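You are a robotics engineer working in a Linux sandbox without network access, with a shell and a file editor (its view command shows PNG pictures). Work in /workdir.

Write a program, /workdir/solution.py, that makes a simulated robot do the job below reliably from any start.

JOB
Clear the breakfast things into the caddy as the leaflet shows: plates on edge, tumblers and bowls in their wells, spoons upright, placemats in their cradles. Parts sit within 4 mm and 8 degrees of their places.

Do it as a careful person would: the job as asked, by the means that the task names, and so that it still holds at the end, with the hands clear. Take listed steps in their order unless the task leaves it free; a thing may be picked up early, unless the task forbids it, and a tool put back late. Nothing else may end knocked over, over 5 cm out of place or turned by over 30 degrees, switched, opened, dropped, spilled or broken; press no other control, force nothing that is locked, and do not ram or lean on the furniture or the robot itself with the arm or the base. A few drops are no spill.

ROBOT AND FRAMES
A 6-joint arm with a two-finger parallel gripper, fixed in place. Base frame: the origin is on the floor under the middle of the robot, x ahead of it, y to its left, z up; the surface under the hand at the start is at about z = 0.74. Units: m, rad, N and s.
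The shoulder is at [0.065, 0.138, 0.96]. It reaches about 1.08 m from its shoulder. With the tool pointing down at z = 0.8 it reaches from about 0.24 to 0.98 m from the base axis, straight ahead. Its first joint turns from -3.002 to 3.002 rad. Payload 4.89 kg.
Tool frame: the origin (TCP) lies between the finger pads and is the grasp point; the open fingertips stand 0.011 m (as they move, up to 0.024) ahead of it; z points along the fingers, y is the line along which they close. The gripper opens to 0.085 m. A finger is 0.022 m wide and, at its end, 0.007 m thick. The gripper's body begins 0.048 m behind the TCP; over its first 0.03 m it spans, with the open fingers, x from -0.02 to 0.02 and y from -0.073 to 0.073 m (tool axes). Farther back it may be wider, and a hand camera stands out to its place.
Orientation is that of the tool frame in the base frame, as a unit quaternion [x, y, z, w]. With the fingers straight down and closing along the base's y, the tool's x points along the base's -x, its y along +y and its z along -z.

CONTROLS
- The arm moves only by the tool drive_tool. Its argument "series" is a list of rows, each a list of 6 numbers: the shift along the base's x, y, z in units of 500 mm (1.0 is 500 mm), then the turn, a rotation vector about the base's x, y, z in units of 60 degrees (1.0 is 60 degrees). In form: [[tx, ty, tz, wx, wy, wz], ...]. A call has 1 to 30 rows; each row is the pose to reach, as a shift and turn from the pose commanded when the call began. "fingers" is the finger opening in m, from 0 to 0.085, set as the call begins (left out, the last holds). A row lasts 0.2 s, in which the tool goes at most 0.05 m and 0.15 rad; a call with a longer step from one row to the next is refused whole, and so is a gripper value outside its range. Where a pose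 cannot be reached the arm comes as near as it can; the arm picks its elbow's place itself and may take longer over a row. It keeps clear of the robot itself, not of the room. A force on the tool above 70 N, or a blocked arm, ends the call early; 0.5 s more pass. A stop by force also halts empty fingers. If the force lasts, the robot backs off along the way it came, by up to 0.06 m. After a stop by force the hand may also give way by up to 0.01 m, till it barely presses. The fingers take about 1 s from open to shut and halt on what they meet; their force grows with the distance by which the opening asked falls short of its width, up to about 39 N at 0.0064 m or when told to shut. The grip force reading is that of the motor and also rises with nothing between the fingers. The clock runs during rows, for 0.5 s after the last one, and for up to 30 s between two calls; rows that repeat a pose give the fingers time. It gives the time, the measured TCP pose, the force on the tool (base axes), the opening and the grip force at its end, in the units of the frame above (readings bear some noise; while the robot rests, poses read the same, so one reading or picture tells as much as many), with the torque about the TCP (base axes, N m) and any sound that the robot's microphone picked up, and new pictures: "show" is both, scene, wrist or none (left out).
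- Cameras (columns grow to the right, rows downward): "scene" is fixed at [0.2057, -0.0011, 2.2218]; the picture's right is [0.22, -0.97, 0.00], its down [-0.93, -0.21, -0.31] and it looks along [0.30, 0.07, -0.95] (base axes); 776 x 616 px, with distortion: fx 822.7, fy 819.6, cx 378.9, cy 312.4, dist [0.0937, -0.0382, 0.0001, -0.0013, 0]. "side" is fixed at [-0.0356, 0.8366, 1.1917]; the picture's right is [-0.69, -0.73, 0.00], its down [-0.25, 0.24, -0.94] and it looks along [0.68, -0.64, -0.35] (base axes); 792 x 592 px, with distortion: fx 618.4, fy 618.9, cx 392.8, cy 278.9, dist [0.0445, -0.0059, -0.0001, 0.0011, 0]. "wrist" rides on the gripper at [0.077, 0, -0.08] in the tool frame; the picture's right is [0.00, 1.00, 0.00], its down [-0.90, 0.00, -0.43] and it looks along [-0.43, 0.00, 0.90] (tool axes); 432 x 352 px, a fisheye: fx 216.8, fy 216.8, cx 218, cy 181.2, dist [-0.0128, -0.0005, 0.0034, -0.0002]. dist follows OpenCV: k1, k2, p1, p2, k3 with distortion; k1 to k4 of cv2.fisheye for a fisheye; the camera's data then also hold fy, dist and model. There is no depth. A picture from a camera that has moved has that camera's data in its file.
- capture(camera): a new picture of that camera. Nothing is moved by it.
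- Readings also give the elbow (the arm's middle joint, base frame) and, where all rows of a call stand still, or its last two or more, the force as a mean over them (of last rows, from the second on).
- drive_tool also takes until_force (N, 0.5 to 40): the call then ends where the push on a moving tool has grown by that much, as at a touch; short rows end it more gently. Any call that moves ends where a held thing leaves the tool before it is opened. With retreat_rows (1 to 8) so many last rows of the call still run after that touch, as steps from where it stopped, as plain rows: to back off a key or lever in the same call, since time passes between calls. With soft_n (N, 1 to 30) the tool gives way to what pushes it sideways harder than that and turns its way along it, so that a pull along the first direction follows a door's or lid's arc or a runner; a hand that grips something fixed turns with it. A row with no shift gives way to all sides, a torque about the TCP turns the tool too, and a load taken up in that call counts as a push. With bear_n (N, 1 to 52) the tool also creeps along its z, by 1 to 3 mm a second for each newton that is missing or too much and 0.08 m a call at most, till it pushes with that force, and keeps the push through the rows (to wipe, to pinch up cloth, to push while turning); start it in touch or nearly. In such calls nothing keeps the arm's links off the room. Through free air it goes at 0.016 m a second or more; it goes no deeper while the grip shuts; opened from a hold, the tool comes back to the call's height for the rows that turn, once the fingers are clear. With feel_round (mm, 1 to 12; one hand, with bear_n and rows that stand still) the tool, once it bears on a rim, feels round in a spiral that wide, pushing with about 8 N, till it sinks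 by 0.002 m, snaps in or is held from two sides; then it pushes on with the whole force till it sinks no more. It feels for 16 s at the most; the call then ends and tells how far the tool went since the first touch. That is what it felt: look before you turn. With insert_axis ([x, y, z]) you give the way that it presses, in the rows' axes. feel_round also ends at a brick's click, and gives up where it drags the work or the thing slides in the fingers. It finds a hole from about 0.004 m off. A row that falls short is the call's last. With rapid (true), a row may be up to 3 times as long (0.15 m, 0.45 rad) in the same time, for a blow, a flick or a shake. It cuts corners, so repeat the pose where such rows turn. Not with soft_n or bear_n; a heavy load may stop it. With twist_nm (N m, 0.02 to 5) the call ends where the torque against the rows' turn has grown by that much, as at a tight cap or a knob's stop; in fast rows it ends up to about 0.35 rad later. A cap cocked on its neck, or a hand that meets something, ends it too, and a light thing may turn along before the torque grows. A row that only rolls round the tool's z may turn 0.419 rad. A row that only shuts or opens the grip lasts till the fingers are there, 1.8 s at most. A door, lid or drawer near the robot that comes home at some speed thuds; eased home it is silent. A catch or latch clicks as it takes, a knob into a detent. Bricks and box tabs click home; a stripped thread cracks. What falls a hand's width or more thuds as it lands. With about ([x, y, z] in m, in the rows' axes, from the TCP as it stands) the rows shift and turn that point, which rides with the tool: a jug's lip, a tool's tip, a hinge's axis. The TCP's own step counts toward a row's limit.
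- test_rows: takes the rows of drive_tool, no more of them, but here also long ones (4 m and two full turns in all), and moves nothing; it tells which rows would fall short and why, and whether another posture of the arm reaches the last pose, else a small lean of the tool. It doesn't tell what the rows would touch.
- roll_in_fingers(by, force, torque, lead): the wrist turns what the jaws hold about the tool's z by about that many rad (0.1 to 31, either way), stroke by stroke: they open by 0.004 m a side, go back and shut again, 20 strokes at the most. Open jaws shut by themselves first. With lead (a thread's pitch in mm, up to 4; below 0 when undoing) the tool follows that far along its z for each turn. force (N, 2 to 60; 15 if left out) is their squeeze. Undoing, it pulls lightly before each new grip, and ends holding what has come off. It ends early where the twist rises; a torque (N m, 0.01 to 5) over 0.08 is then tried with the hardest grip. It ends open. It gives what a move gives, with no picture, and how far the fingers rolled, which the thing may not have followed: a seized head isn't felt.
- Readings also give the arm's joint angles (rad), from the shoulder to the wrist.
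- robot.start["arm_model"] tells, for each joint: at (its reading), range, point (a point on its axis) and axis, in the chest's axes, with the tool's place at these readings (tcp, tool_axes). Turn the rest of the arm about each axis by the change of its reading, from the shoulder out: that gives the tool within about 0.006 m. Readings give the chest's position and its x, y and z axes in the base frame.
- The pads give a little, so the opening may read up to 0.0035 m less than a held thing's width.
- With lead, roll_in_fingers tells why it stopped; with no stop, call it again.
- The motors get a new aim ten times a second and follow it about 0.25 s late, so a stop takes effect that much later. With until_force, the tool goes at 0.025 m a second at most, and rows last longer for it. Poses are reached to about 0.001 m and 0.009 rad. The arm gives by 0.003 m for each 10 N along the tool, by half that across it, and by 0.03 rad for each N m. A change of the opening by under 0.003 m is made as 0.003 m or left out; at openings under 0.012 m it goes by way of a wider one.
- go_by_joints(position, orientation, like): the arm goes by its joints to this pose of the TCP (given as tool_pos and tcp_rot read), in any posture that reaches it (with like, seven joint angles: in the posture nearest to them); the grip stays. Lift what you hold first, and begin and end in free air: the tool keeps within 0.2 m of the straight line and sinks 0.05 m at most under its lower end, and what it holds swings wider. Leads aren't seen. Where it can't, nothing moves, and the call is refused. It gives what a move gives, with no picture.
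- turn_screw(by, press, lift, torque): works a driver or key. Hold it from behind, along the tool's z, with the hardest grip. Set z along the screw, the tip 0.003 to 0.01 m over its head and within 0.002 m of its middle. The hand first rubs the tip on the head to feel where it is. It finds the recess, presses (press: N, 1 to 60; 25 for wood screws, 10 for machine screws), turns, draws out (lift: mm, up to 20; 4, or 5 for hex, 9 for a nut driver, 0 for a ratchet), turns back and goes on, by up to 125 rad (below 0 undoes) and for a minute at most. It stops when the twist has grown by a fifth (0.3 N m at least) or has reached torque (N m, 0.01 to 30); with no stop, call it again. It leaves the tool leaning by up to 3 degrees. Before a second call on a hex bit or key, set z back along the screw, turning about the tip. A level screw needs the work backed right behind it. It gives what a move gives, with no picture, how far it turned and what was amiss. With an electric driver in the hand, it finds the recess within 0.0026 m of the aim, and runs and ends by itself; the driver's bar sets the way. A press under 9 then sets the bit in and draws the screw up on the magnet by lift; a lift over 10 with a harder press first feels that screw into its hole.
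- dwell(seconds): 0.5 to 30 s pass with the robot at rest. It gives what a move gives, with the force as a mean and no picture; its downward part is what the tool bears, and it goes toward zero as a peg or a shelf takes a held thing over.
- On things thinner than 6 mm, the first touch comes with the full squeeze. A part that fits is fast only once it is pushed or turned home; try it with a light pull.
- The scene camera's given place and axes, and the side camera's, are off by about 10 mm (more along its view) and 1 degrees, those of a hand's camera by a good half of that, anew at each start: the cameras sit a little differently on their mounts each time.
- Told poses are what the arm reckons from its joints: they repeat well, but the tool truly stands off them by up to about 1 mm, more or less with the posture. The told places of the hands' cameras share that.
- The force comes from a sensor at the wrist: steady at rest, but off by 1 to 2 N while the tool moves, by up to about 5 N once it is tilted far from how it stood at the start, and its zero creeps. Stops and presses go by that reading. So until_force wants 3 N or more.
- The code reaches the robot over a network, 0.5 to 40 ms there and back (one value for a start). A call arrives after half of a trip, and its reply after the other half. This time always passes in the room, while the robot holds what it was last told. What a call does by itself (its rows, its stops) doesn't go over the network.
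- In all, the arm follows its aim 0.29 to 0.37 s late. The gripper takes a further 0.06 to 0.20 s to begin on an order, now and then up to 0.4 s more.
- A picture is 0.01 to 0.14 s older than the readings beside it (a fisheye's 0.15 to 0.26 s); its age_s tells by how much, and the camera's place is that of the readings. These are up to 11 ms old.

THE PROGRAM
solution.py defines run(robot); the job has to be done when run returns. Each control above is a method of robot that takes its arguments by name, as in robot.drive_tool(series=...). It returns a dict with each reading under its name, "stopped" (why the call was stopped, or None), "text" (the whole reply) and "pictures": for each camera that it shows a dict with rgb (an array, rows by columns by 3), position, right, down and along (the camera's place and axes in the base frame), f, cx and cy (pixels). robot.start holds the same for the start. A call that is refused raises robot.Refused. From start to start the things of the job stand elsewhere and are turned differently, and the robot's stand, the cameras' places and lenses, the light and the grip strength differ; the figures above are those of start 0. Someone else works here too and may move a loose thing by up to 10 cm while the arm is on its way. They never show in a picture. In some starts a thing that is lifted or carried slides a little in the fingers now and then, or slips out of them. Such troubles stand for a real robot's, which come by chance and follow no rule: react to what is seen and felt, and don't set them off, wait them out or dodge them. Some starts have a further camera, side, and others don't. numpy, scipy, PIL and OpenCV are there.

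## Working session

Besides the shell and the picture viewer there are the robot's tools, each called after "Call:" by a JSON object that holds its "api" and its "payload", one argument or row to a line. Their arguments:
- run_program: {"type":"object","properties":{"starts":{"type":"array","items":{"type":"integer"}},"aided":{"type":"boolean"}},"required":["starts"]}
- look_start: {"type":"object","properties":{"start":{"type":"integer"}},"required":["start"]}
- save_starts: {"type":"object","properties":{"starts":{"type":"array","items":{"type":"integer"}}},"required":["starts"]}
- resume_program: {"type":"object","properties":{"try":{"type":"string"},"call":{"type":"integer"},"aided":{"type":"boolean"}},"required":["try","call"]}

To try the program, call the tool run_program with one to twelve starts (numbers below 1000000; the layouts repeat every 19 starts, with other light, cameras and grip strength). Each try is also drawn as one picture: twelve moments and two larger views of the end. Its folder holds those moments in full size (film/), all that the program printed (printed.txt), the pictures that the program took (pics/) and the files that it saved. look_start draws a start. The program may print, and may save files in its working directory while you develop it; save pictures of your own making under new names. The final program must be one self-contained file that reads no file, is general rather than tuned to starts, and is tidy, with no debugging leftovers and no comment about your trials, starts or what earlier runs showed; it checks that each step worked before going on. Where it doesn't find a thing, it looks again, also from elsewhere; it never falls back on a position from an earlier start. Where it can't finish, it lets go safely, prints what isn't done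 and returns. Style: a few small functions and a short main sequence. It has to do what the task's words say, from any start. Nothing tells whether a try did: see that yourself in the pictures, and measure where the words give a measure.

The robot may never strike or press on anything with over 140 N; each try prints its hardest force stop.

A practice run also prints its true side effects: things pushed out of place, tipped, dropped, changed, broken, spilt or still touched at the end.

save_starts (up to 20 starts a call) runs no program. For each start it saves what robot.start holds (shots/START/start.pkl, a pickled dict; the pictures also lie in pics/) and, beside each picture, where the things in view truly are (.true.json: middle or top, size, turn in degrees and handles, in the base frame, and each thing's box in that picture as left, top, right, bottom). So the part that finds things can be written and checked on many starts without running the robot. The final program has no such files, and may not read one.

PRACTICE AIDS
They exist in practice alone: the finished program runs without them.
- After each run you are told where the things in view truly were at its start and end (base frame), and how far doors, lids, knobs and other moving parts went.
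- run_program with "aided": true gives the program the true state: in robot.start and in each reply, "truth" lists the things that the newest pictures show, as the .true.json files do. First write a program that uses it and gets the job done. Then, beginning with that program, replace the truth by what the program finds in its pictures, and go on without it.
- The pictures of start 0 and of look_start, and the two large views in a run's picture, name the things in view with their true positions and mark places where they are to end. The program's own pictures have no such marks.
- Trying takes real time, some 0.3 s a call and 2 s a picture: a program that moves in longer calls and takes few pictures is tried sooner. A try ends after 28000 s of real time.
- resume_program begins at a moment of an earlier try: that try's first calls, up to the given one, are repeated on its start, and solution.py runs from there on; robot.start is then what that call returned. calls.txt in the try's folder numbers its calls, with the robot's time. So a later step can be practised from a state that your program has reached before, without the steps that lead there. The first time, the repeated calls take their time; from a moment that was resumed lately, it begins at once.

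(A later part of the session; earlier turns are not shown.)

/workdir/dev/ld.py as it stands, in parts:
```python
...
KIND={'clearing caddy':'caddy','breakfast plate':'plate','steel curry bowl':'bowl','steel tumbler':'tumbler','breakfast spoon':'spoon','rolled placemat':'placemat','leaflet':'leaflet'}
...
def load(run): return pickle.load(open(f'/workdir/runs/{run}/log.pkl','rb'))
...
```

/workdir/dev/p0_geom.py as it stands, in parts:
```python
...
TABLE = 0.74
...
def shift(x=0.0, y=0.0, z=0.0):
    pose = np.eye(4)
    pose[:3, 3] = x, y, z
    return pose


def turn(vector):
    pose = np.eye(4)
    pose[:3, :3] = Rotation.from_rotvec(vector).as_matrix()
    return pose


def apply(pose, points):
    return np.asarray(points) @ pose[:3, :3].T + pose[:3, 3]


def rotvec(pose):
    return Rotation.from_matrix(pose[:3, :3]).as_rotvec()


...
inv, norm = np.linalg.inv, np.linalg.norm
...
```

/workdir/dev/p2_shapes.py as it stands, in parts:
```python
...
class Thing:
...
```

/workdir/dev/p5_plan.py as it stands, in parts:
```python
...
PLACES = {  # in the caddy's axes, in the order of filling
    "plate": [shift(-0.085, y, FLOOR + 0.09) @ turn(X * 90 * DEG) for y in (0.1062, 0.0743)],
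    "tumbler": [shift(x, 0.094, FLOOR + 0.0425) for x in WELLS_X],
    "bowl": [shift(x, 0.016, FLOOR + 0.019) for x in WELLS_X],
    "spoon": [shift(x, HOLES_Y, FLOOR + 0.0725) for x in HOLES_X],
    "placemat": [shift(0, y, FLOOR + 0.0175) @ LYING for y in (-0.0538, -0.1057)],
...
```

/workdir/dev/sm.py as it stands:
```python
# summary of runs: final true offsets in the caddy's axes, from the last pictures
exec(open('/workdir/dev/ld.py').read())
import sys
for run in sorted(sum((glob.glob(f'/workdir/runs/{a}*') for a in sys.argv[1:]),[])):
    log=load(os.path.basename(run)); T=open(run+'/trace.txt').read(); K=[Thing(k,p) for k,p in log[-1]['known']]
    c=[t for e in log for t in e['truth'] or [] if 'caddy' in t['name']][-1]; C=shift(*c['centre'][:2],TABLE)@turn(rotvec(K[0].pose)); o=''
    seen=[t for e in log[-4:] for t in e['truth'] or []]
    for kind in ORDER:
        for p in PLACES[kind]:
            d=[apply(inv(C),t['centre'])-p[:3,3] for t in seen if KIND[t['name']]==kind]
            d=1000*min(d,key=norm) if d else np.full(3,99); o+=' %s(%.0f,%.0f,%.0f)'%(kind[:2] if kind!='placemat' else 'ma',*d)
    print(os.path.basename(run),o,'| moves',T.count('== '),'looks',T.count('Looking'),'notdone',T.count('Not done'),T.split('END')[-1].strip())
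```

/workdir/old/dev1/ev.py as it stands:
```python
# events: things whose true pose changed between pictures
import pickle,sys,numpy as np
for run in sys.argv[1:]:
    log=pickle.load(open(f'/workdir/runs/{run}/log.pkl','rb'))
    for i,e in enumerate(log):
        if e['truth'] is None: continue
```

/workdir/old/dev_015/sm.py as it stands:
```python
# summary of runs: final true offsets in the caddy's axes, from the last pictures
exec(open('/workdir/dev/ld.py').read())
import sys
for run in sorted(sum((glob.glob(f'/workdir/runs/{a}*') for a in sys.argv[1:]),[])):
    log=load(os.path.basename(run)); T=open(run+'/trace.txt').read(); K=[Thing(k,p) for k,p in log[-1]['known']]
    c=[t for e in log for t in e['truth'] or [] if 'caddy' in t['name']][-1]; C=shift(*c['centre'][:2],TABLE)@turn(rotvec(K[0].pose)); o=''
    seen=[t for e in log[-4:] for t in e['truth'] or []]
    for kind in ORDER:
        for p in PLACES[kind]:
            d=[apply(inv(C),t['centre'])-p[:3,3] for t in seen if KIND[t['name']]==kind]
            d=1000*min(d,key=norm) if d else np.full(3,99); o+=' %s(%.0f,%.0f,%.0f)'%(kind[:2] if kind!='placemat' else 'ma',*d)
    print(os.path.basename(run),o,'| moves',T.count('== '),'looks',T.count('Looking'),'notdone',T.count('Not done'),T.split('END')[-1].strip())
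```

```bash
cd /workdir; cat dev/p6_job.py; cat dev/harness.py
```

```text
# ---------------------------------------------------------------- keeping track of the things

SLACK = {"plate": (0.0022, 0.004, 0.004), "placemat": (0.0025, 0.004, 0.004)}
SURVEYS = [[turn(Z * bearing * DEG) @ shift(radius, 0, height) @ DOWN for bearing, radius in stops] for height, stops in (
    (1.1, ((-38, 0.55), (4, 0.5), (46, 0.55), (36, 0.83), (4, 0.83), (-30, 0.83))),
    (1.04, ((-42, 0.7), (-20, 0.88), (22, 0.9), (46, 0.78), (26, 0.58), (-18, 0.58))))]


def around(point, away=0.33):
    """Tool poses from which the camera sees a point of the table from several sides."""
    x, y = point[:2]
    return [shift(x, y, TABLE + 0.03) @ turn(Z * (np.arctan2(y, x) + yaw * DEG)) @ turn(-Y * tilt * DEG) @ DOWN
            @ shift(0.35 * away - 0.077, 0, 0.08 - 0.937 * away) for yaw, tilt in ((-160, 0), (-80, 0), (0, 20), (100, 0))]


def refit(views, thing, leeway, screens, reaches=(6, 4, 2.5, 2)):
    """Fits a thing. A placemat looks much the same all along, so it is tried at several offsets."""
    slides = (0, -0.009, 0.009, -0.018, 0.018, -0.028, 0.028) if thing.kind == "placemat" else (0,)
    starts = [Thing(thing.kind, thing.pose @ shift(z=slide)) for slide in slides]
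    return max((fit(views, start, leeway, screens, reaches=reaches) for start in starts), key=lambda seen: seen.share)


def confirm(views, thing, screens):
    """The thing's pose as the views show it: unchanged if they don't show it well, None if it is gone."""
    views = [view for view in views if norm((view.camera - thing.pose)[:3, 3]) < 0.42]
    if not views:
        return thing.pose
    if thing.aspect == "racked":  # it can only roll along its slot
        seen = fit(views, thing, (0.005, 0, 0.0005, 0, 0.005, 0), screens, thing.pose)
    else:
        seen = refit(views, thing, FLAT, screens)
    moved = norm((seen.pose - thing.pose)[:3, 3])
    if thing.kind == "spoon" and not thing.resting:  # its hole tells its place better than a picture does
        seen.pose, moved = thing.pose, 0
    faint = thing.aspect != thing.kind  # steel that stands on edge mirrors the wood
    if seen.sight > 0.4 and (moved > 0.012 or seen.share < (0.35 if thing.resting and not faint else 0.15)):
        return None
    clear = seen.sight > 0.25 and seen.share > (0.25 if faint else 0.4)
    return seen.pose if clear and moved < 0.012 else thing.pose


class Scene:
    def __init__(self, caddy, leaflet):
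        self.caddy, self.leaflet, self.things = caddy, leaflet, []
        self.busy = caddy   # what the hand last worked on
        self.doubt = None   # a point round which things have to be looked for anew
        self.fresh = False  # whether nothing was moved since the last stocktaking
        self.failed = []    # tool poses of grasps that came to nothing

    def besides(self, thing=None):
        return [self.caddy, self.leaflet] + [other for other in self.things if other is not thing]

    def of(self, kind):
        return [thing for thing in self.things if thing.kind == kind]

    def seat(self, kind, place):
        """The pose in which a thing comes to rest in the place."""
        return self.caddy.pose @ place @ (PLATE_LEAN if kind == "plate" else shift())

    def misfit(self, thing, place):
        """How far the thing is from sitting in the place; up to 1 is well within what is allowed."""
        seat = self.seat(thing.kind, place)
        apart = (thing.pose - seat)[:3, 3] @ self.caddy.pose[:3, :3]
        parallel = thing.pose[:3, 2] @ seat[:3, 2]
        tilt = np.arccos(np.clip(abs(parallel) if thing.kind == "placemat" else parallel, -1, 1))
        return max(*np.abs(apart) / SLACK.get(thing.kind, 0.004), tilt / (6 * DEG))

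    def unfilled(self, allowed):
        return [(kind, place) for kind in ORDER for place in PLACES[kind]
                if not any(self.misfit(thing, place) < allowed for thing in self.of(kind))]

    def check(self, view, things, screens):
        """Makes sure that those of the things that the view shows are still where they were."""
        for thing in [] if self.fresh else things:
            if thing.resting and confirm([view], thing, [other for other in screens if other is not thing]) is None:
                raise Setback(f"the {thing.kind} has been moved")

    def candidates(self, views, kind):
        """Where a missing thing may be, each with how convincing that is."""
        guesses = [(0.23 if kind == "plate" else 0.12, self.seat(kind, place) @ turn(Z * (kind == "spoon")), FLAT)
                   for place in PLACES[kind] if self.doubt is not None]
        for aspect in (kind, f"toppled {kind}") if kind in CUPS and self.doubt is not None else (kind,):
            bonus = 0.05 if aspect == kind else 0.1
            for score, pose in search_table(views, aspect)[:7]:
                if distance([self.caddy], Thing(kind, pose).surface()).min() < -0.004:
                    guesses.append((bonus - 0.1, shift(z=FLOOR) @ pose, ASKEW))
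                elif score > 0.25 and distance([self.leaflet], pose[None, :3, 3])[0] > 0:
                    guesses.append((bonus, pose, FLAT))
            if self.doubt is not None:
                guesses += [(bonus - 0.1, pose, ASKEW) for _, pose in search_askew(views, aspect, self.doubt)]
        for bonus, pose, leeway in guesses:
            near = sorted(views, key=lambda view: norm((view.camera - pose)[:3, 3]))[:5]
            seen = refit(near, Thing(kind, pose), leeway, self.besides(), (4, 3, 2))
            lowest = seen.surface()[:, 2].min() - TABLE
            if lowest > -0.015 and min(lowest, distance(self.besides(), seen.surface()).min()) < 0.004:
                yield seen.share * min(seen.sight / 1.5, 1) + bonus, seen

    def update(self, views):
        """Brings the known things into line with the views, and adds those that were missing."""
        pose = confirm(views, self.caddy, self.besides())
        motion = (find_caddy(views, (6, 4, 3, 2)).pose if pose is None else pose) @ inv(self.caddy.pose)
        for thing in [self.caddy] + [thing for thing in self.things if not thing.resting]:
            thing.pose = motion @ thing.pose
        for thing in self.things[:]:
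            pose = confirm(views, thing, self.besides(thing))
            if pose is None:
                self.things.remove(thing)
            else:
                thing.pose = pose
        found = [guess for kind in ORDER if len(self.of(kind)) < 2 for guess in self.candidates(views, kind)]
        for quality, thing in sorted(found, key=lambda guess: -guess[0]):
            clash = any(min(distance([a], b.core()).min() for a, b in ((thing, other), (other, thing))) < -0.002
                        for other in self.things)
            if quality > 0.5 and len(self.of(thing.kind)) < 2 and not clash:
                self.things.append(thing)


def find_caddy(views, reaches):
    caddy = Thing("caddy", search_table(views, "caddy")[0][1])
    return fit(views, caddy, FLAT, [caddy], reaches=reaches)


def explore(hand):
    """Finds the caddy and the leaflet, fits the camera's mount on the caddy, then finds the things."""
    views = []
    for poses in SURVEYS:
        views += hand.tour(poses, [])
        caddy, leaflet = find_caddy(views, (4, 3)), Thing("leaflet", search_table(views, "leaflet")[0][1])
        views += hand.tour(around(caddy.pose[:3, 3], 0.27), [leaflet])
        for reaches in ((4, 3), (8, 6, 4), (3, 2, 1.5)):
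            seen = views if reaches != (4, 3) else views[:6]
            caddy = fit(seen, caddy, FLAT + (0.006,) * 3 + (0.012,) * 3, [caddy], reaches=reaches)
        if caddy.share > 0.3:
            scene = Scene(caddy, leaflet)
            take_stock(hand, scene, [[], SURVEYS[1]], views)
            hand.area = footprint(scene.besides())
            return scene
    raise Setback("the caddy was not found")


def take_stock(hand, scene, tours, views=()):
    """Makes one tour after the other until all things are accounted for."""
    for poses in tours:
        views = [*views, *hand.tour(poses, scene.besides())]
        scene.update(views)
        if len(scene.things) == 2 * len(ORDER):
            break
    scene.doubt, scene.fresh = None, True


# ---------------------------------------------------------------- the job

IN_HAND = {"spoon": (0, 0.0005, 0.004, 0.01, 0, 0), "placemat": (0.003, 0.0005, 0.004, 0.01, 0.03, 0),
           **dict.fromkeys(("plate", "tumbler", "bowl"), (0.004, 0.001, 0.004, 0.02, 0.05, 0))}


def holds(hand, kind):
    taper = 0.005 if kind == "tumbler" else 0
    return hand.opening > 0.001 and -0.004 - taper < hand.opening - WIDTH[kind] < 0.004


def check_grip(hand, load):
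    """Sees how the load now sits in the fingers. Returns the picture."""
    if not holds(hand, load.kind):
        raise Setback(f"the {load.kind} has slipped out")
    view, held = hand.look(), Thing(load.kind, hand.pose @ load.pose)
    load.pose = inv(hand.pose) @ fit([view], held, IN_HAND[load.kind], (), held.pose, (10, 6, 4, 2.5, 2)).pose
    return view


def grasp(hand, scene, thing, spin, opening, grip):
    hand.fingers(min(opening, hand.opening))
    hand.travel(backed(thing.pose @ spin @ grip), scene.besides())
    hand.fingers(opening)
    view = hand.look()
    pose = confirm([view], thing, scene.besides(thing))
    if pose is None:
        raise Setback(f"the {thing.kind} is not where it was")
    thing.pose = pose
    scene.check(view, scene.besides(thing)[2:], scene.besides())
    tool = pose @ spin @ grip
    hand.move(backed(tool))
    landed = hand.feel(tool, 6) > 0.005
    if not landed and thing.kind == "spoon" and abs(tool[:3, 1] @ pose[:3, 1]) < 0.99:
        hand.move(shift(z=-0.004) @ hand.pose, pace=0.001)  # skewed jaws only catch it right on the table
    hand.fingers(opening if landed else 0)
    if landed or not holds(hand, thing.kind):
        scene.failed.append(tool)
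        raise Setback(f"the fingers did not get hold of the {thing.kind}")


def lining_up(scene, thing, goal):
    """Stops on the way to the goal. A placemat that falls askew on the caddy rolls far, so it is
    turned into line beside the caddy and brought in lengthwise."""
    x = apply(inv(scene.caddy.pose), thing.pose[:3, 3])[0]
    stop = Thing(thing.kind, goal.copy())
    stop.pose[:3, 3] = apply(scene.caddy.pose, (0.34 * np.sign(x), -0.08, 0.029))
    wanted = thing.kind == "placemat" and abs(x) > 0.2 and not Thing(thing.kind, goal).resting
    return [stop.pose] if wanted and distance(scene.besides(), stop.surface()).min() > 0.015 else []


def deliver(hand, scene, thing, load, goal):
    """Carries the load over the goal and lowers it by feel. Returns how far short it came to rest."""
    far = norm((thing.pose - goal)[:3, 3]) > 0.012
    hover = shift(z=HOVER[load.kind] if far else 0.004)
    hand.move(shift(z=0.011 if far else 0.004) @ hand.pose, pace=0.006)
    if far:
        check_grip(hand, load)
        for stop in lining_up(scene, thing, goal) + [hover @ goal]:
            hand.travel(stop @ inv(load.pose), scene.besides(), load)
    view = check_grip(hand, load)
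    scene.check(view, [scene.caddy], scene.besides(thing) + [Thing(load.kind, hand.pose @ load.pose)])
    aim = goal @ inv(load.pose)
    hand.move(hover @ aim)
    short = hand.feel(shift(z=-0.002) @ aim, pace=0.0014)
    if short > 0.02 or not holds(hand, load.kind):
        hand.move(hover @ aim)
        raise Setback(f"the {load.kind} did not go in")
    return short


def transfer(hand, scene, thing, spin, opening, grip, goal):
    """Takes the thing to the goal, and sees where it has come to rest. If that fails, puts it back."""
    scene.busy = thing
    grasp(hand, scene, thing, spin, opening, grip)
    origin, load = hand.pose, Thing(thing.kind, inv(grip))
    scene.things.remove(thing)
    try:
        short = deliver(hand, scene, thing, load, goal)
    except Setback:
        hand.fingers(0)
        if holds(hand, thing.kind):
            scene.failed.append(origin)
            hand.travel(shift(z=0.025) @ origin, scene.besides(), load)
            hand.feel(origin, pace=0.002)
        thing.pose = hand.pose @ load.pose
        raise
    hand.fingers(NARROW[thing.kind])
    thing.pose = goal @ PLATE_LEAN if thing.kind == "plate" and goal[2, 2] < 0.5 else goal
    hand.move(backed(hand.pose, 0.03 if thing.kind == "plate" else 0.045), pace=0.008)
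    pose = confirm([hand.look()], thing, scene.besides())
    if pose is None or short > 0.007:
        raise Setback(f"the {thing.kind} may not be where it was put")
    thing.pose, scene.fresh = pose, False
    scene.things.append(thing)


def relocate(hand, scene, thing, goals, later):
    """Takes the thing to one of the goals, or else lays it ready on the table. A grasp that has
    failed is repeated only where there is no other. Tells whether there was a way."""
    others = scene.besides(thing)
    for failed in [scene.failed] * bool(scene.failed) + [[]]:
        plan = choose(thing, goals, others, failed) or fetching_plan(thing, hand.area, others, later, failed)
        if plan:
            transfer(hand, scene, thing, *plan)
            return True
    return False


def square(hand, scene, spoon, seat):
    """Pinches a standing spoon by its bowl and turns it the way the leaflet shows."""
    scene.busy, options = spoon, []
    for flip, spin in product(FLIPS, FLIPS):
        grip = shift(z=0.066) @ DOWN @ turn(Z * 90 * DEG) @ flip
        start, end = spoon.pose @ grip, seat @ spin @ grip
        worst = min(merit(pose, 0.026, scene.besides(spoon)) for pose in between(start, end, np.linspace(0, 1, 7)))
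        options.append((worst - 0.003 * norm(rotvec(end @ inv(start))), start, end))
    _, start, end = max(options, key=lambda option: option[0])
    hand.fingers(min(hand.opening, 0.026))
    hand.travel(backed(start, 0.05), scene.besides())
    hand.fingers(0.026)
    if hand.feel(start, 4) > 0.005:
        raise Setback("the fingers landed on the spoon")
    hand.fingers(0.003)
    hand.move(end, pace=0.03)
    if not 0.004 < hand.opening < 0.009:
        raise Setback("the fingers missed the spoon's bowl")
    hand.fingers(0.02)
    hand.move(backed(end, 0.05))
    spoon.pose = seat


def fetch_awkward(hand, scene):
    """Lays ready what the arm could hardly get at once the things before it are in the caddy."""
    for rank, kind in enumerate(ORDER[1:], 1):
        later = [scene.caddy, scene.leaflet] + [thing for thing in scene.things if thing.kind in ORDER[rank + 1:]]
        later += [Thing(before, scene.seat(before, place)) for before in ORDER[:rank] for place in PLACES[before]]
        for thing in scene.of(kind):
            ease_later = ease(thing, later)
            if ease_later < 0.008 and ease(thing, scene.besides(thing)) > ease_later + 0.005:
                relocate(hand, scene, thing, [], later)
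    return True


def fill(hand, scene, kind, place, allowed):
    """Does the next thing that the place needs. Tells whether nothing more can be done for it."""
    seat = scene.seat(kind, place)
    free = [thing for thing in scene.of(kind)
            if all(other is place or scene.misfit(thing, other) > 3 for other in PLACES[kind])]
    onward = scene.caddy.pose[:3, 0] * (-1 if kind == "placemat" else 1)  # so that their ways don't cross
    for thing in sorted(free, key=lambda thing: (min(norm((thing.pose - seat)[:3, 3]), 0.2), thing.pose[:3, 3] @ onward)):
        if scene.misfit(thing, place) < allowed:
            if kind == "spoon" and abs(thing.pose[:3, 0] @ seat[:3, 1]) > 0.05:
                square(hand, scene, thing, seat)
            return True
        others, goals = scene.besides(thing), [scene.caddy.pose @ place @ spin for spin in PUT_SPINS[kind]]
        blocked = distance(others[1:], Thing(kind, goals[0]).surface()).min() < -0.003
        if not blocked and relocate(hand, scene, thing, goals, others):
            return False
    return True


def withdraw(hand):
    """Lets go and rises clear."""
    hand.fingers(min(hand.opening + 0.012, 0.085))
    rise = TABLE + 0.2 - hand.pose[2, 3]
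    if rise > 0:
        hand.follow([backed(hand.pose, 0.03), within_reach(shift(z=rise) @ backed(hand.pose, 0.03))], 0.01)


def persist(hand, scene, step):
    """Repeats a step until it is finished. After a setback, finds out anew where everything is."""
    setbacks = []
    for attempt in range(9):
        try:
            if scene.doubt is not None:
                take_stock(hand, scene, [around(scene.doubt), *SURVEYS])
            if step(attempt):
                return
        except Setback as setback:
            print(f"Looking again: {setback}")
            scene.doubt = scene.busy.pose[:3, 3]
            withdraw(hand)
            setbacks.append(str(setback))
            if setbacks.count(str(setback)) > 3:
                return


def run(robot):
    hand = Hand(robot)
    try:
        scene = explore(hand)
    except Setback as setback:
        print(f"Nothing is cleared away: {setback}")
        return
    persist(hand, scene, lambda _: fetch_awkward(hand, scene))
    for allowed in (1, 1.3, 1.5):
        for kind, place in scene.unfilled(allowed):
            persist(hand, scene, lambda attempt: fill(hand, scene, kind, place, allowed + 0.1 * attempt))
        scene.doubt = scene.caddy.pose[:3, 3]
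        persist(hand, scene, lambda _: True)
        if not scene.unfilled(1.3):
            break
    for kind, _ in scene.unfilled(1.7):
        print(f"Not done: a {kind} is not in its place")


# ======== development harness
import pickle as _pk, traceback as _tb, time as _tm, sys as _sys
_run = run
_DROP = globals().get('_DROP')
_S = dict(n=0, hand=None, scene=None, tag='', loaded=0)
_KIND={'clearing caddy':'caddy','breakfast plate':'plate','steel curry bowl':'bowl','steel tumbler':'tumbler','breakfast spoon':'spoon','rolled placemat':'placemat','leaflet':'leaflet'}
class _Proxy:
    def __init__(s, robot): s._r = robot; s.start = robot.start; s.Refused = robot.Refused; s.log = []; s.n = 0; s.last = robot.start; s.truth = []
    def __getattr__(s, name):
        f = getattr(s._r, name)
        def call(**k):
            s.n += 1
            r = f(**k)
            if name == 'capture':
                sc = _S['scene']; s.truth = r.get('truth') or []
                s.log.append(dict(n=s.n, pic=r['pictures'][k['camera']], tool_pos=s.last['tool_pos'], tcp_rot=s.last['tcp_rot'], width=s.last['width'], truth=r.get('truth'), mount=_S['hand'].mount.copy(),
                    known=[(t.kind, t.pose.copy()) for t in sc.besides()] if sc else [], by=_sys._getframe(2).f_code.co_name))
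                print('    [pic %d call %d %s]' % (len(s.log) - 1, s.n, s.log[-1]['by']))
            elif 'tool_pos' in r:
                s.last = r
                extra = [l[:70] for l in r['text'].split('\n') if l.split(':')[0] not in ('time_s', 'tool_pos', 'tcp_rot', 'force', 'mean force', 'wrist_torque', 'width', 'grasp_force', 'stops so far', 'joint angles', 'elbow', "joints allow a turn about the tool's z of", 'chest position', 'chest axes')]
                if extra: print('    [call %d] %s F=%s w=%s' % (s.n, ' | '.join(extra), r['force'], r['width']))
            return r
        return call
def _wrap(owner, name, after):
    f = getattr(owner, name) if owner else globals()[name]
    def g(*a, **k):
        r = f(*a, **k); after(r, *a, **k); return r
    if owner: setattr(owner, name, g)
    else: globals()[name] = g
_wrap(Hand, '__init__', lambda r, s, *a: _S.update(hand=s))
_wrap(Scene, '__init__', lambda r, s, *a: _S.update(scene=s))
def _err(t):
    d = [np.array(u['centre']) - t.pose[:3, 3] for u in _S['p'].truth if _KIND[u['name']] == t.kind]
    if t.kind == 'caddy': d = [e * (1, 1, 0) for e in d]
    return (1000 * min(d, key=norm)).round(1) if d else ''
def _fitted(r, views, thing, *a, **k):
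    by = _sys._getframe(2).f_code.co_name
    if by == '<genexpr>': return
    if by == 'candidates' or r.sight < 0.4 and by == 'confirm' and _sys._getframe(3).f_code.co_name == 'check': return
    if by == 'confirm': by = _sys._getframe(3).f_code.co_name
    print('  fit %s %s n%d share %.2f sight %.2f moved %s %.1fdeg err %s' % (by, r.kind, len(views), r.share, r.sight, (1000 * (r.pose - thing.pose)[:3, 3]).round(1), norm(rotvec(r.pose @ inv(thing.pose))) / DEG, _err(r)))
_wrap(None, 'fit', _fitted); _wrap(None, 'refit', _fitted)
_cand = Scene.candidates
def _cand2(s, views, kind):
    c = sorted(_cand(s, views, kind), key=lambda g: -g[0])
    print('  cand', kind, ' '.join('%.2f(%.2f s%.1f %s t%d)' % (q, t.share, t.sight, t.pose[:3, 3].round(3), np.arccos(np.clip(t.pose[2, 2], -1, 1)) / DEG) for q, t in c[:5]))
    return c
Scene.candidates = _cand2
_wrap(Hand, 'feel', lambda r, s, *a, **k: print('  feel short %.1f' % (1000 * r), _sys._getframe(2).f_code.co_name) if r > .0015 else 0)
_tr = transfer
def transfer(hand, scene, thing, spin, opening, grip, goal):
    print('== %s from %s to %s opening %.3f  t=%.0f cpu=%.0f' % (thing.kind, thing.pose[:3, 3].round(3), goal[:3, 3].round(3), opening, _S['p'].last['time_s'], _tm.process_time()))
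    _tr(hand, scene, thing, spin, opening, grip, goal)
    print('  misfit %.2f' % min(scene.misfit(thing, p) for p in PLACES[thing.kind]), (1000 * min((((thing.pose - scene.seat(thing.kind, p))[:3, 3] @ scene.caddy.pose[:3, :3]) for p in PLACES[thing.kind]), key=norm)).round(1))
_trav = Hand.travel
def _travel(s, goal, things, load=None):
    if load is not None and _DROP:
        _S['loaded'] += 1
        rng = np.random.default_rng(int(1e6 * abs(s.mount[0])) + _S['loaded'])
        if load.kind in _DROP and _S.get(load.kind, 0) < _TIMES and rng.random() < .7:
            path = route(s.pose, goal, s.opening, things, load, s.area)
            ks = [k for k in range(2, 24) if apply(path[k], load.surface())[:, 2].min() > TABLE + _ABOVE]
            if len(ks) > 3:
                _S[load.kind] = _S.get(load.kind, 0) + 1
                k = int(rng.choice(ks))
                s.move(*path[:k], pace=0.02)
                print('  DROP', load.kind, 'at', k, apply(inv(_S['scene'].caddy.pose), (s.pose @ load.pose)[:3, 3]).round(3))
                s.follow([path[k]], 0.005, fingers=min(s.opening + .02, .085)); s.move(backed(s.pose, .03))
                raise Setback('test drop')
    _trav(s, goal, things, load)
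Hand.travel = _travel
def run(robot):
    np.set_printoptions(suppress=True, linewidth=200)
    p = _S['p'] = _Proxy(robot)
    out = _sys.stdout; _sys.stdout = open('trace.txt', 'w', buffering=1)
    try: _run(p)
    except Exception: _tb.print_exc(file=_sys.stdout); print('CRASH', file=out)
    finally:
        print('END t=%.0f cpu=%.0f' % (p.last['time_s'], _tm.process_time()))
        _sys.stdout.close(); _sys.stdout = out
        for l in open('trace.txt'):
            if l.startswith(('Look', 'Not')): _S.setdefault('said', []).append(l[:90].strip())
        import collections; print(dict(collections.Counter(_S.get('said', []))))
        _pk.dump(p.log, open('log.pkl', 'wb'))
```

```bash
cd /workdir/dev; python3 sm.py 020; ls ../runs | tail -12
```

```text
020_start74  pl(0,4,-1) pl(2,4,-1) tu(2,-1,-0) tu(1,-1,-0) bo(1,0,0) bo(0,1,0) sp(2,0,-0) sp(1,-1,-0) ma(-2,0,-0) ma(-1,-0,-0) | moves 12 looks 0 notdone 0 t=638 cpu=64
020_start76  pl(0,3,-1) pl(0,3,-1) tu(2,-1,-0) tu(0,0,-0) bo(2,-2,0) bo(-0,-0,0) sp(1,-2,-0) sp(1,0,-0) ma(-0,1,-0) ma(-1,0,-0) | moves 12 looks 0 notdone 0 t=619 cpu=56
020_start79  pl(0,4,-1) pl(1,3,-1) tu(0,2,-0) tu(-1,1,-0) bo(0,1,0) bo(0,1,0) sp(0,2,-0) sp(-1,0,-0) ma(-0,2,-0) ma(-0,1,-0) | moves 12 looks 0 notdone 0 t=639 cpu=62
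020_start80  pl(-2,3,-1) pl(1,3,-1) tu(0,-0,-0) tu(0,1,-0) bo(1,1,0) bo(-0,1,0) sp(1,-0,-0) sp(1,1,-0) ma(-0,1,1) ma(0,2,-0) | moves 11 looks 0 notdone 0 t=616 cpu=56
020_start84  pl(-1,3,-1) pl(1,3,-1) tu(-0,1,-0) tu(0,-1,-0) bo(0,0,0) bo(-1,-1,0) sp(-1,0,-0) sp(-0,0,1) ma(-0,1,-0) ma(1,-1,-0) | moves 13 looks 1 notdone 0 t=681 cpu=60
020_start89  pl(-1,4,-1) pl(-1,4,-1) tu(0,1,-0) tu(-2,-2,-0) bo(-1,-1,0) bo(1,1,0) sp(0,-0,-0) sp(-1,-0,-0) ma(0,2,-0) ma(0,2,-0) | moves 17 looks 3 notdone 0 t=926 cpu=105
015_start66
015_start70
016_start9
017_start9
018_start57
019_start57
020_start74
020_start76
020_start79
020_start80
020_start84
020_start89
```

```bash
cd /workdir; cat dev/sm.py; ls runs/020_start89 runs/020_start89/* | head -40; cat start0/pics/000_scene.true.json 2>/dev/null | head -60; ls start0 start0/pics
```

```text
# summary of runs: final true offsets in the caddy's axes, from the last pictures
exec(open('/workdir/dev/ld.py').read())
import sys
for run in sorted(sum((glob.glob(f'/workdir/runs/{a}*') for a in sys.argv[1:]),[])):
    log=load(os.path.basename(run)); T=open(run+'/trace.txt').read(); K=[Thing(k,p) for k,p in log[-1]['known']]
    c=[t for e in log for t in e['truth'] or [] if 'caddy' in t['name']][-1]; C=shift(*c['centre'][:2],TABLE)@turn(rotvec(K[0].pose)); o=''
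    seen=[t for e in log[-4:] for t in e['truth'] or []]
    for kind in ORDER:
        for p in PLACES[kind]:
            d=[apply(inv(C),t['centre'])-p[:3,3] for t in seen if KIND[t['name']]==kind]
            d=1000*min(d,key=norm) if d else np.full(3,99); o+=' %s(%.0f,%.0f,%.0f)'%(kind[:2] if kind!='placemat' else 'ma',*d)
    print(os.path.basename(run),o,'| moves',T.count('== '),'looks',T.count('Looking'),'notdone',T.count('Not done'),T.split('END')[-1].strip())
runs/020_start89/calls.txt
runs/020_start89/film.png
runs/020_start89/log.pkl
runs/020_start89/printed.txt
runs/020_start89/solution.py
runs/020_start89/trace.txt

runs/020_start89:
calls.txt
film
film.png
log.pkl
pics
printed.txt
solution.py
trace.txt

runs/020_start89/film:
00_0s.png
01_29s.png
02_76s.png
03_131s.png
04_169s.png
05_213s.png
06_269s.png
07_339s.png
08_427s.png
09_600s.png
10_752s.png
11_926s.png

runs/020_start89/pics:
000_scene.json
000_scene.png
000_side.json
000_side.png
000_wrist.json
000_wrist.png
004_wrist.json
004_wrist.png
start0:
pics

start0/pics:
000_scene.json
000_scene.png
000_side.json
000_side.png
000_wrist.json
000_wrist.png
```

View /workdir/start0/pics/000_scene.png

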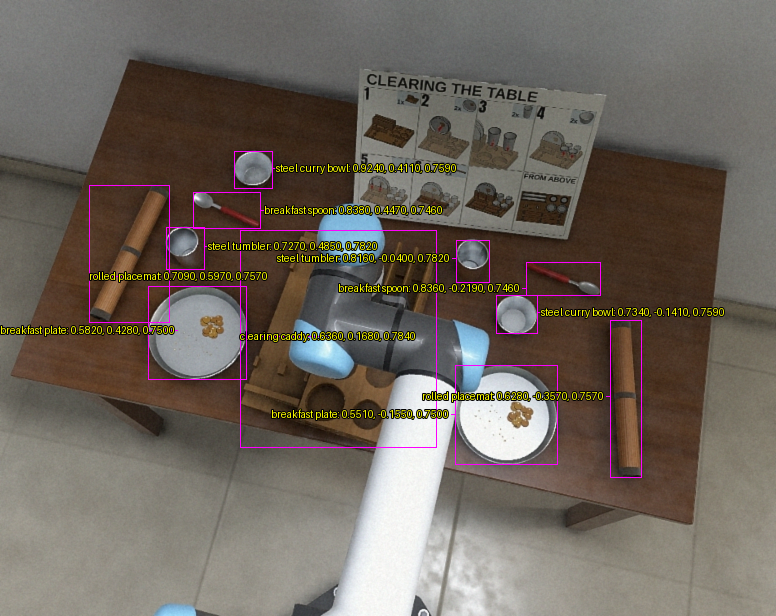

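```bash
cd /workdir; cat runs/020_start89/printed.txt | head -40; cat dev/ld.py; cat > dev/pp.py <<'E'
exec(open('/workdir/dev/ld.py').read())
import sys
for run in sorted(sum((glob.glob(f'/workdir/runs/{a}*') for a in sys.argv[1:]),[])):
    try: log=load(os.path.basename(run))
    except Exception as e: continue
    K=[Thing(k,p) for k,p in log[-1]['known']]
    cs=[t for e in log for t in e['truth'] or [] if 'caddy' in t['name']]
    if not cs or not K: continue
    c=cs[-1]; C=shift(*c['centre'][:2],TABLE)@turn(rotvec(K[0].pose)); o=''
    seen=[t for e in log[-4:] for t in e['truth'] or []]
    for p in PLACES['plate']:
        ts=[t for t in seen if KIND[t['name']]=='plate']
        if not ts: continue
        t=min(ts,key=lambda t:norm(apply(inv(C),t['centre'])-p[:3,3]))
        d=1000*(apply(inv(C),t['centre'])-p[:3,3]); o+=' (%.1f,%.1f,%.1f)'%tuple(d)
    print(os.path.basename(run),o)
print(t,c)
E
python3 dev/pp.py 020 01
```

```text
{'Looking again: the fingers did not get hold of the bowl': 1, 'Looking again: the fingers did not get hold of the plate': 1, 'Looking again: the placemat did not go in': 1}
import pickle,glob,re,time,os,json
for f in os.environ.get('PARTS','p0_geom p1_kin p2_shapes p3_vision p4_hand p5_plan p6_job').split(): exec(open(f'/workdir/dev/{f}.py').read())
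np.set_printoptions(precision=2,suppress=True,linewidth=170)
KIND={'clearing caddy':'caddy','breakfast plate':'plate','steel curry bowl':'bowl','steel tumbler':'tumbler','breakfast spoon':'spoon','rolled placemat':'placemat','leaflet':'leaflet'}
def yaw(T): return np.degrees(np.arctan2(T[1,0],T[0,0]))
def bgr(pic,k=1): return cv2.resize((255*(pic['rgb'][:,:,::-1]/255)**.75).astype(np.uint8),None,fx=k,fy=k,interpolation=cv2.INTER_CUBIC)
def draw(v,thing,k=2,im=None,col=(0,255,0)):
    if im is None: im=bgr(v.lens,k)
    for u in v.project(apply(thing.pose,OUTLINES[thing.aspect][:,:3])):
        if np.abs(u).max()<2000: cv2.circle(im,tuple(((u+.5)*k*8-4).round().astype(int)),6,col,-1,cv2.LINE_AA,3)
    return im
def mont(ims,n):
    ims=list(ims)
    while len(ims)%n: ims.append(np.zeros_like(ims[0]))
    return np.vstack([np.hstack(ims[i:i+n]) for i in range(0,len(ims),n)])
LEAF={0:(.998,.002,-85),1:(.979,-.137,-86),2:(1.003,-.209,-95),3:(1.103,-.152,-85),4:(1.057,-.067,-86),5:(.931,-.026,-86),6:(1.054,-.19,-90),7:(.941,-.077,-99),8:(.891,-.156,-93),9:(.862,-.247,-91),11:(.884,-.047,-99),12:(1.023,.01,-98),13:(1.1,-.105,-93),15:(.999,-.131,-90),17:(.945,-.053,-88),14:(.98,.014,-94),10:(.98,-.09,-88),16:(.95,-.078,-87),18:(.95,0,-93)}
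def flat(t): return Thing(KIND[t['name']],shift(*t['centre'][:2],TABLE)@turn(Z*t['yaw']*DEG)@RESTING[KIND[t['name']]])
def layout(s):
    T=[flat(t) for t in json.load(open(f'/workdir/shots/{s}/pics/000_scene.true.json'))['things'] if t['name']!='leaflet']
    return T[0],Thing('leaflet',shift(*LEAF[s][:2],TABLE)@turn(Z*LEAF[s][2]*DEG)),T[1:]
def load(run): return pickle.load(open(f'/workdir/runs/{run}/log.pkl','rb'))
def view(e,mount=None): return View(e['pic'],e['width'],e['mount'].copy() if mount is None else mount)
def tool(e): return shift(*e['tool_pos'])@turn(Rotation.from_quat(e['tcp_rot']).as_rotvec())
010_start14  (-0.1,2.7,-0.8) (-0.1,2.6,-0.8)
010_start3  (0.2,3.7,-1.0) (-0.3,3.6,0.0)
011_start19  (-0.7,2.8,-0.8) (-1.0,2.6,-0.8)
011_start28  (2.4,3.1,-0.8) (-2.2,3.2,-0.8)
011_start3  (-0.1,3.7,-0.8) (-0.1,2.6,-0.8)
011_start30  (-1.6,3.1,-0.8) (0.5,3.0,-0.8)
011_start32  (1.1,3.9,-0.8) (1.1,3.8,-0.8)
011_start4  (1.4,3.6,-0.8) (-0.2,3.4,-0.8)
012_start22  (2.2,3.5,-0.8) (0.7,3.3,-0.8)
012_start23  (0.6,3.3,-0.8) (2.5,3.2,-0.8)
012_start25  (-0.1,3.5,-0.8) (0.7,3.4,-0.8)
012_start34  (-1.3,3.0,-0.8) (0.3,3.0,-0.8)
012_start47  (-1.3,3.7,-0.8) (0.3,3.5,-0.8)
012_start51  (-1.1,2.7,-0.8) (-0.1,2.6,-0.8)
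013_start20  (-2.1,3.5,-0.8) (0.6,3.4,-0.8)
013_start21  (-0.7,3.7,-0.8) (0.6,3.5,-0.8)
013_start24  (-1.3,2.6,-0.8) (-1.2,2.5,-0.8)
013_start26  (-1.0,2.6,-0.8) (-0.0,2.5,-0.8)
014_start27  (-1.6,2.8,-0.8) (-0.4,3.4,-0.8)
014_start39  (3.4,3.1,-0.8) (-2.7,3.0,-0.8)
014_start40  (0.7,2.1,-0.8) (0.2,2.0,-0.8)
014_start45  (-0.7,3.5,-0.8) (1.7,2.8,-0.8)
015_start57  (2.2,3.0,-0.8) (-0.1,3.6,-0.8)
015_start60  (-0.6,3.5,-0.8) (2.8,3.5,-0.8)
015_start66  (-2.2,3.8,-0.8) (0.4,3.5,-0.8)
015_start70  (-1.0,2.8,-0.8) (3.0,2.7,-0.8)
020_start74  (0.2,3.8,-0.8) (2.2,3.7,-0.8)
020_start76  (0.3,2.9,-0.8) (0.0,2.7,-0.8)
020_start79  (0.3,3.5,-0.8) (0.8,3.4,-0.8)
020_start80  (-2.3,3.3,-0.8) (1.5,3.2,-0.8)
020_start84  (-0.5,2.6,-0.8) (0.7,3.2,-0.8)
020_start89  (-1.1,3.7,-0.8) (-1.1,3.6,-0.8)
{'name': 'breakfast plate', 'centre': [0.836, 0.156, 0.841], 'size': [0.18, 0.18, 0.02], 'yaw': -89.0, 'tilt': 87, 'foot_top_z': [0.723, 0.958]} {'name': 'clearing caddy', 'centre': [0.758, 0.07, 0.784], 'size': [0.36, 0.265, 0.088], 'yaw': -90.0, 'tilt': 0, 'foot_top_z': [0.74, 0.828]}
```

```bash
cd /workdir; grep -n -E "==|Looking|feel short|call .*\] [a-zA-Z]|misfit" runs/020_start89/trace.txt | cut -c1-200 | head -120; cat dev/ev.py; cat dev/ov.py
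```

```text
21:== bowl from [0.957 0.169 0.759] to [0.81  0.45  0.759] opening 0.085  t=48 cpu=29
24:    [call 30] stopped in row 19: the force on the tool changed by as much as was ask F=[-1.2, -1.4, 0.5] w=0.0853
25:  feel short 8.7 grasp
26:Looking again: the fingers did not get hold of the bowl
36:== bowl from [0.957 0.169 0.759] to [0.84  0.45  0.759] opening 0.085  t=110 cpu=41
45:  misfit 109.48 [-437.9   66.3  -11.8]
46:== plate from [0.681 0.365 0.75 ] to [0.863 0.156 0.842] opening 0.016  t=159 cpu=46
53:  feel short 2.5 deliver
56:  misfit 1.55 [ 3.4 -0.3  0. ]
57:== plate from [0.866 0.153 0.842] to [0.863 0.156 0.842] opening 0.016  t=215 cpu=48
64:  misfit 0.34 [-0.7 -0.2  0. ]
65:== plate from [ 0.674 -0.234  0.75 ] to [0.832 0.156 0.842] opening 0.016  t=243 cpu=48
69:Looking again: the fingers did not get hold of the plate
82:== plate from [ 0.655 -0.282  0.75 ] to [0.833 0.156 0.842] opening 0.016  t=289 cpu=54
91:  misfit 0.12 [-0.3 -0.4  0. ]
92:== tumbler from [0.838 0.352 0.782] to [0.852 0.013 0.794] opening 0.078  t=345 cpu=56
105:  misfit 0.16 [ 0.7 -0.4 -0. ]
106:== tumbler from [ 0.845 -0.324  0.782] to [ 0.852 -0.066  0.794] opening 0.078  t=388 cpu=58
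119:  misfit 0.49 [-1.8 -2.  -0. ]
120:== bowl from [0.839 0.451 0.759] to [0.774 0.013 0.771] opening 0.085  t=425 cpu=61
132:  misfit 0.50 [-0.8 -2.  -0. ]
133:== bowl from [ 0.84  -0.212  0.759] to [ 0.774 -0.066  0.771] opening 0.085  t=464 cpu=63
143:  misfit 0.28 [ 1.1 -0.4 -0. ]
144:== spoon from [0.948 0.364 0.746] to [0.9   0.36  0.746] opening 0.028  t=498 cpu=68
153:  misfit 41.05 [-164.2  133.2  -78.3]
154:== spoon from [0.899 0.359 0.746] to [0.766 0.195 0.824] opening 0.022  t=542 cpu=70
163:  misfit 0.00 [0. 0. 0.]
164:== spoon from [ 0.948 -0.203  0.746] to [ 0.9   -0.21   0.746] opening 0.022  t=605 cpu=75
173:  misfit 81.55 [326.2 134.9 -78.3]
174:== spoon from [ 0.9   -0.211  0.746] to [0.765 0.115 0.824] opening 0.022  t=648 cpu=77
183:  misfit 0.00 [0. 0. 0.]
184:== placemat from [ 0.77  -0.405  0.757] to [0.704 0.071 0.769] opening 0.055  t=715 cpu=79
191:    [call 313] stopped in row 3: the force on the tool changed by as much as was aske F=[0.0, -0.2, 0.8] w=0.0348
192:  feel short 2.3 deliver
195:  misfit 0.08 [-0.2 -0.2  0. ]
196:== placemat from [0.827 0.529 0.757] to [0.653 0.071 0.769] opening 0.055  t=765 cpu=82
203:    [call 332] stopped in row 16: the force on the tool changed by as much as was ask F=[-0.3, -0.6, 0.4] w=0.0348
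204:  feel short 23.9 deliver
205:    [call 336] stopped in row 11: the force on the tool changed by as much as was ask F=[-0.9, -0.8, 1.9] w=0.0348
206:  feel short 9.9 transfer
207:Looking again: the placemat did not go in
217:== placemat from [0.872 0.54  0.757] to [0.653 0.071 0.769] opening 0.055  t=842 cpu=99
224:    [call 364] stopped in row 3: the force on the tool changed by as much as was aske F=[0.0, -1.0, -0.4] w=0.0348
225:  feel short 2.7 deliver
228:  misfit 0.16 [-0.4  0.5  0. ]
# trace with true displacements; context round setbacks
exec(open('/workdir/dev/ld.py').read())
import sys
run=sys.argv[1]; B=int(os.environ.get('B',4)); log=load(run); L=open(f'/workdir/runs/{run}/trace.txt').read().split('\n'); out=[]; last=None; pic=0
for l in L:
    m=re.search(r'\[pic (\d+) call (\d+)',l)
    if m:
        pic=int(m.group(1)); call=m.group(2); c=[t for t in log[pic]['truth'] or [] if 'caddy' in t['name']]
        if c:
            if last is not None and norm(np.subtract(c[0]['centre'],last))>.0016: out.append(f'CADDY MOVED by pic {pic} {1000*np.subtract(c[0]["centre"],last)}')
            last=c[0]['centre']
        continue
    if 'force on the tool changed' in l: l=re.sub(r'stopped in row.*F=','touch F=',l)
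    if l.startswith('  fit update') and not os.environ.get('U') or l.startswith('  fit check ') and float(re.search(r'share (\S+)',l).group(1))>.4: continue
    out.append((f'p{pic}c{call}' if l.startswith('  fit') else '')+l[:int(os.environ.get('W',135))])
keep=set()
for i,l in enumerate(out):
    if l.startswith(('Look','CADDY','Not','Trace')) or 'DROP' in l or 'force above' in l or 'out of reach' in l:
        keep|=set(range(max(0,i-B),i+1)); keep|={max([j for j in range(i) if out[j].startswith('==')],default=0)}
    if l.startswith('  cand') and i>12 and os.environ.get('C'): keep.add(i)
for i in sorted(keep): print(out[i])
# overlays of known things (from the next picture's knowledge) on logged pictures
exec(open('/workdir/dev/ld.py').read())
import sys
log=load(sys.argv[1]); ims=[]; k=float(os.environ.get('K',1.3))
for i in map(int,sys.argv[2:]):
    e=log[i]; v=view(e,log[-1]['mount'].copy()); im=bgr(v.lens,k)
    if not os.environ.get('RAW'):
      for kind,p in log[min(i+int(os.environ.get('NX',0)),len(log)-1)]['known'][2:]: draw(v,Thing(kind,p),k,im)
    cv2.putText(im,str(i),(5,20),0,.7,(0,255,255),2); ims.append(im)
cv2.imwrite('/workdir/v/a.png',mont(ims,min(len(ims),int(os.environ.get('N',3)))))
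```

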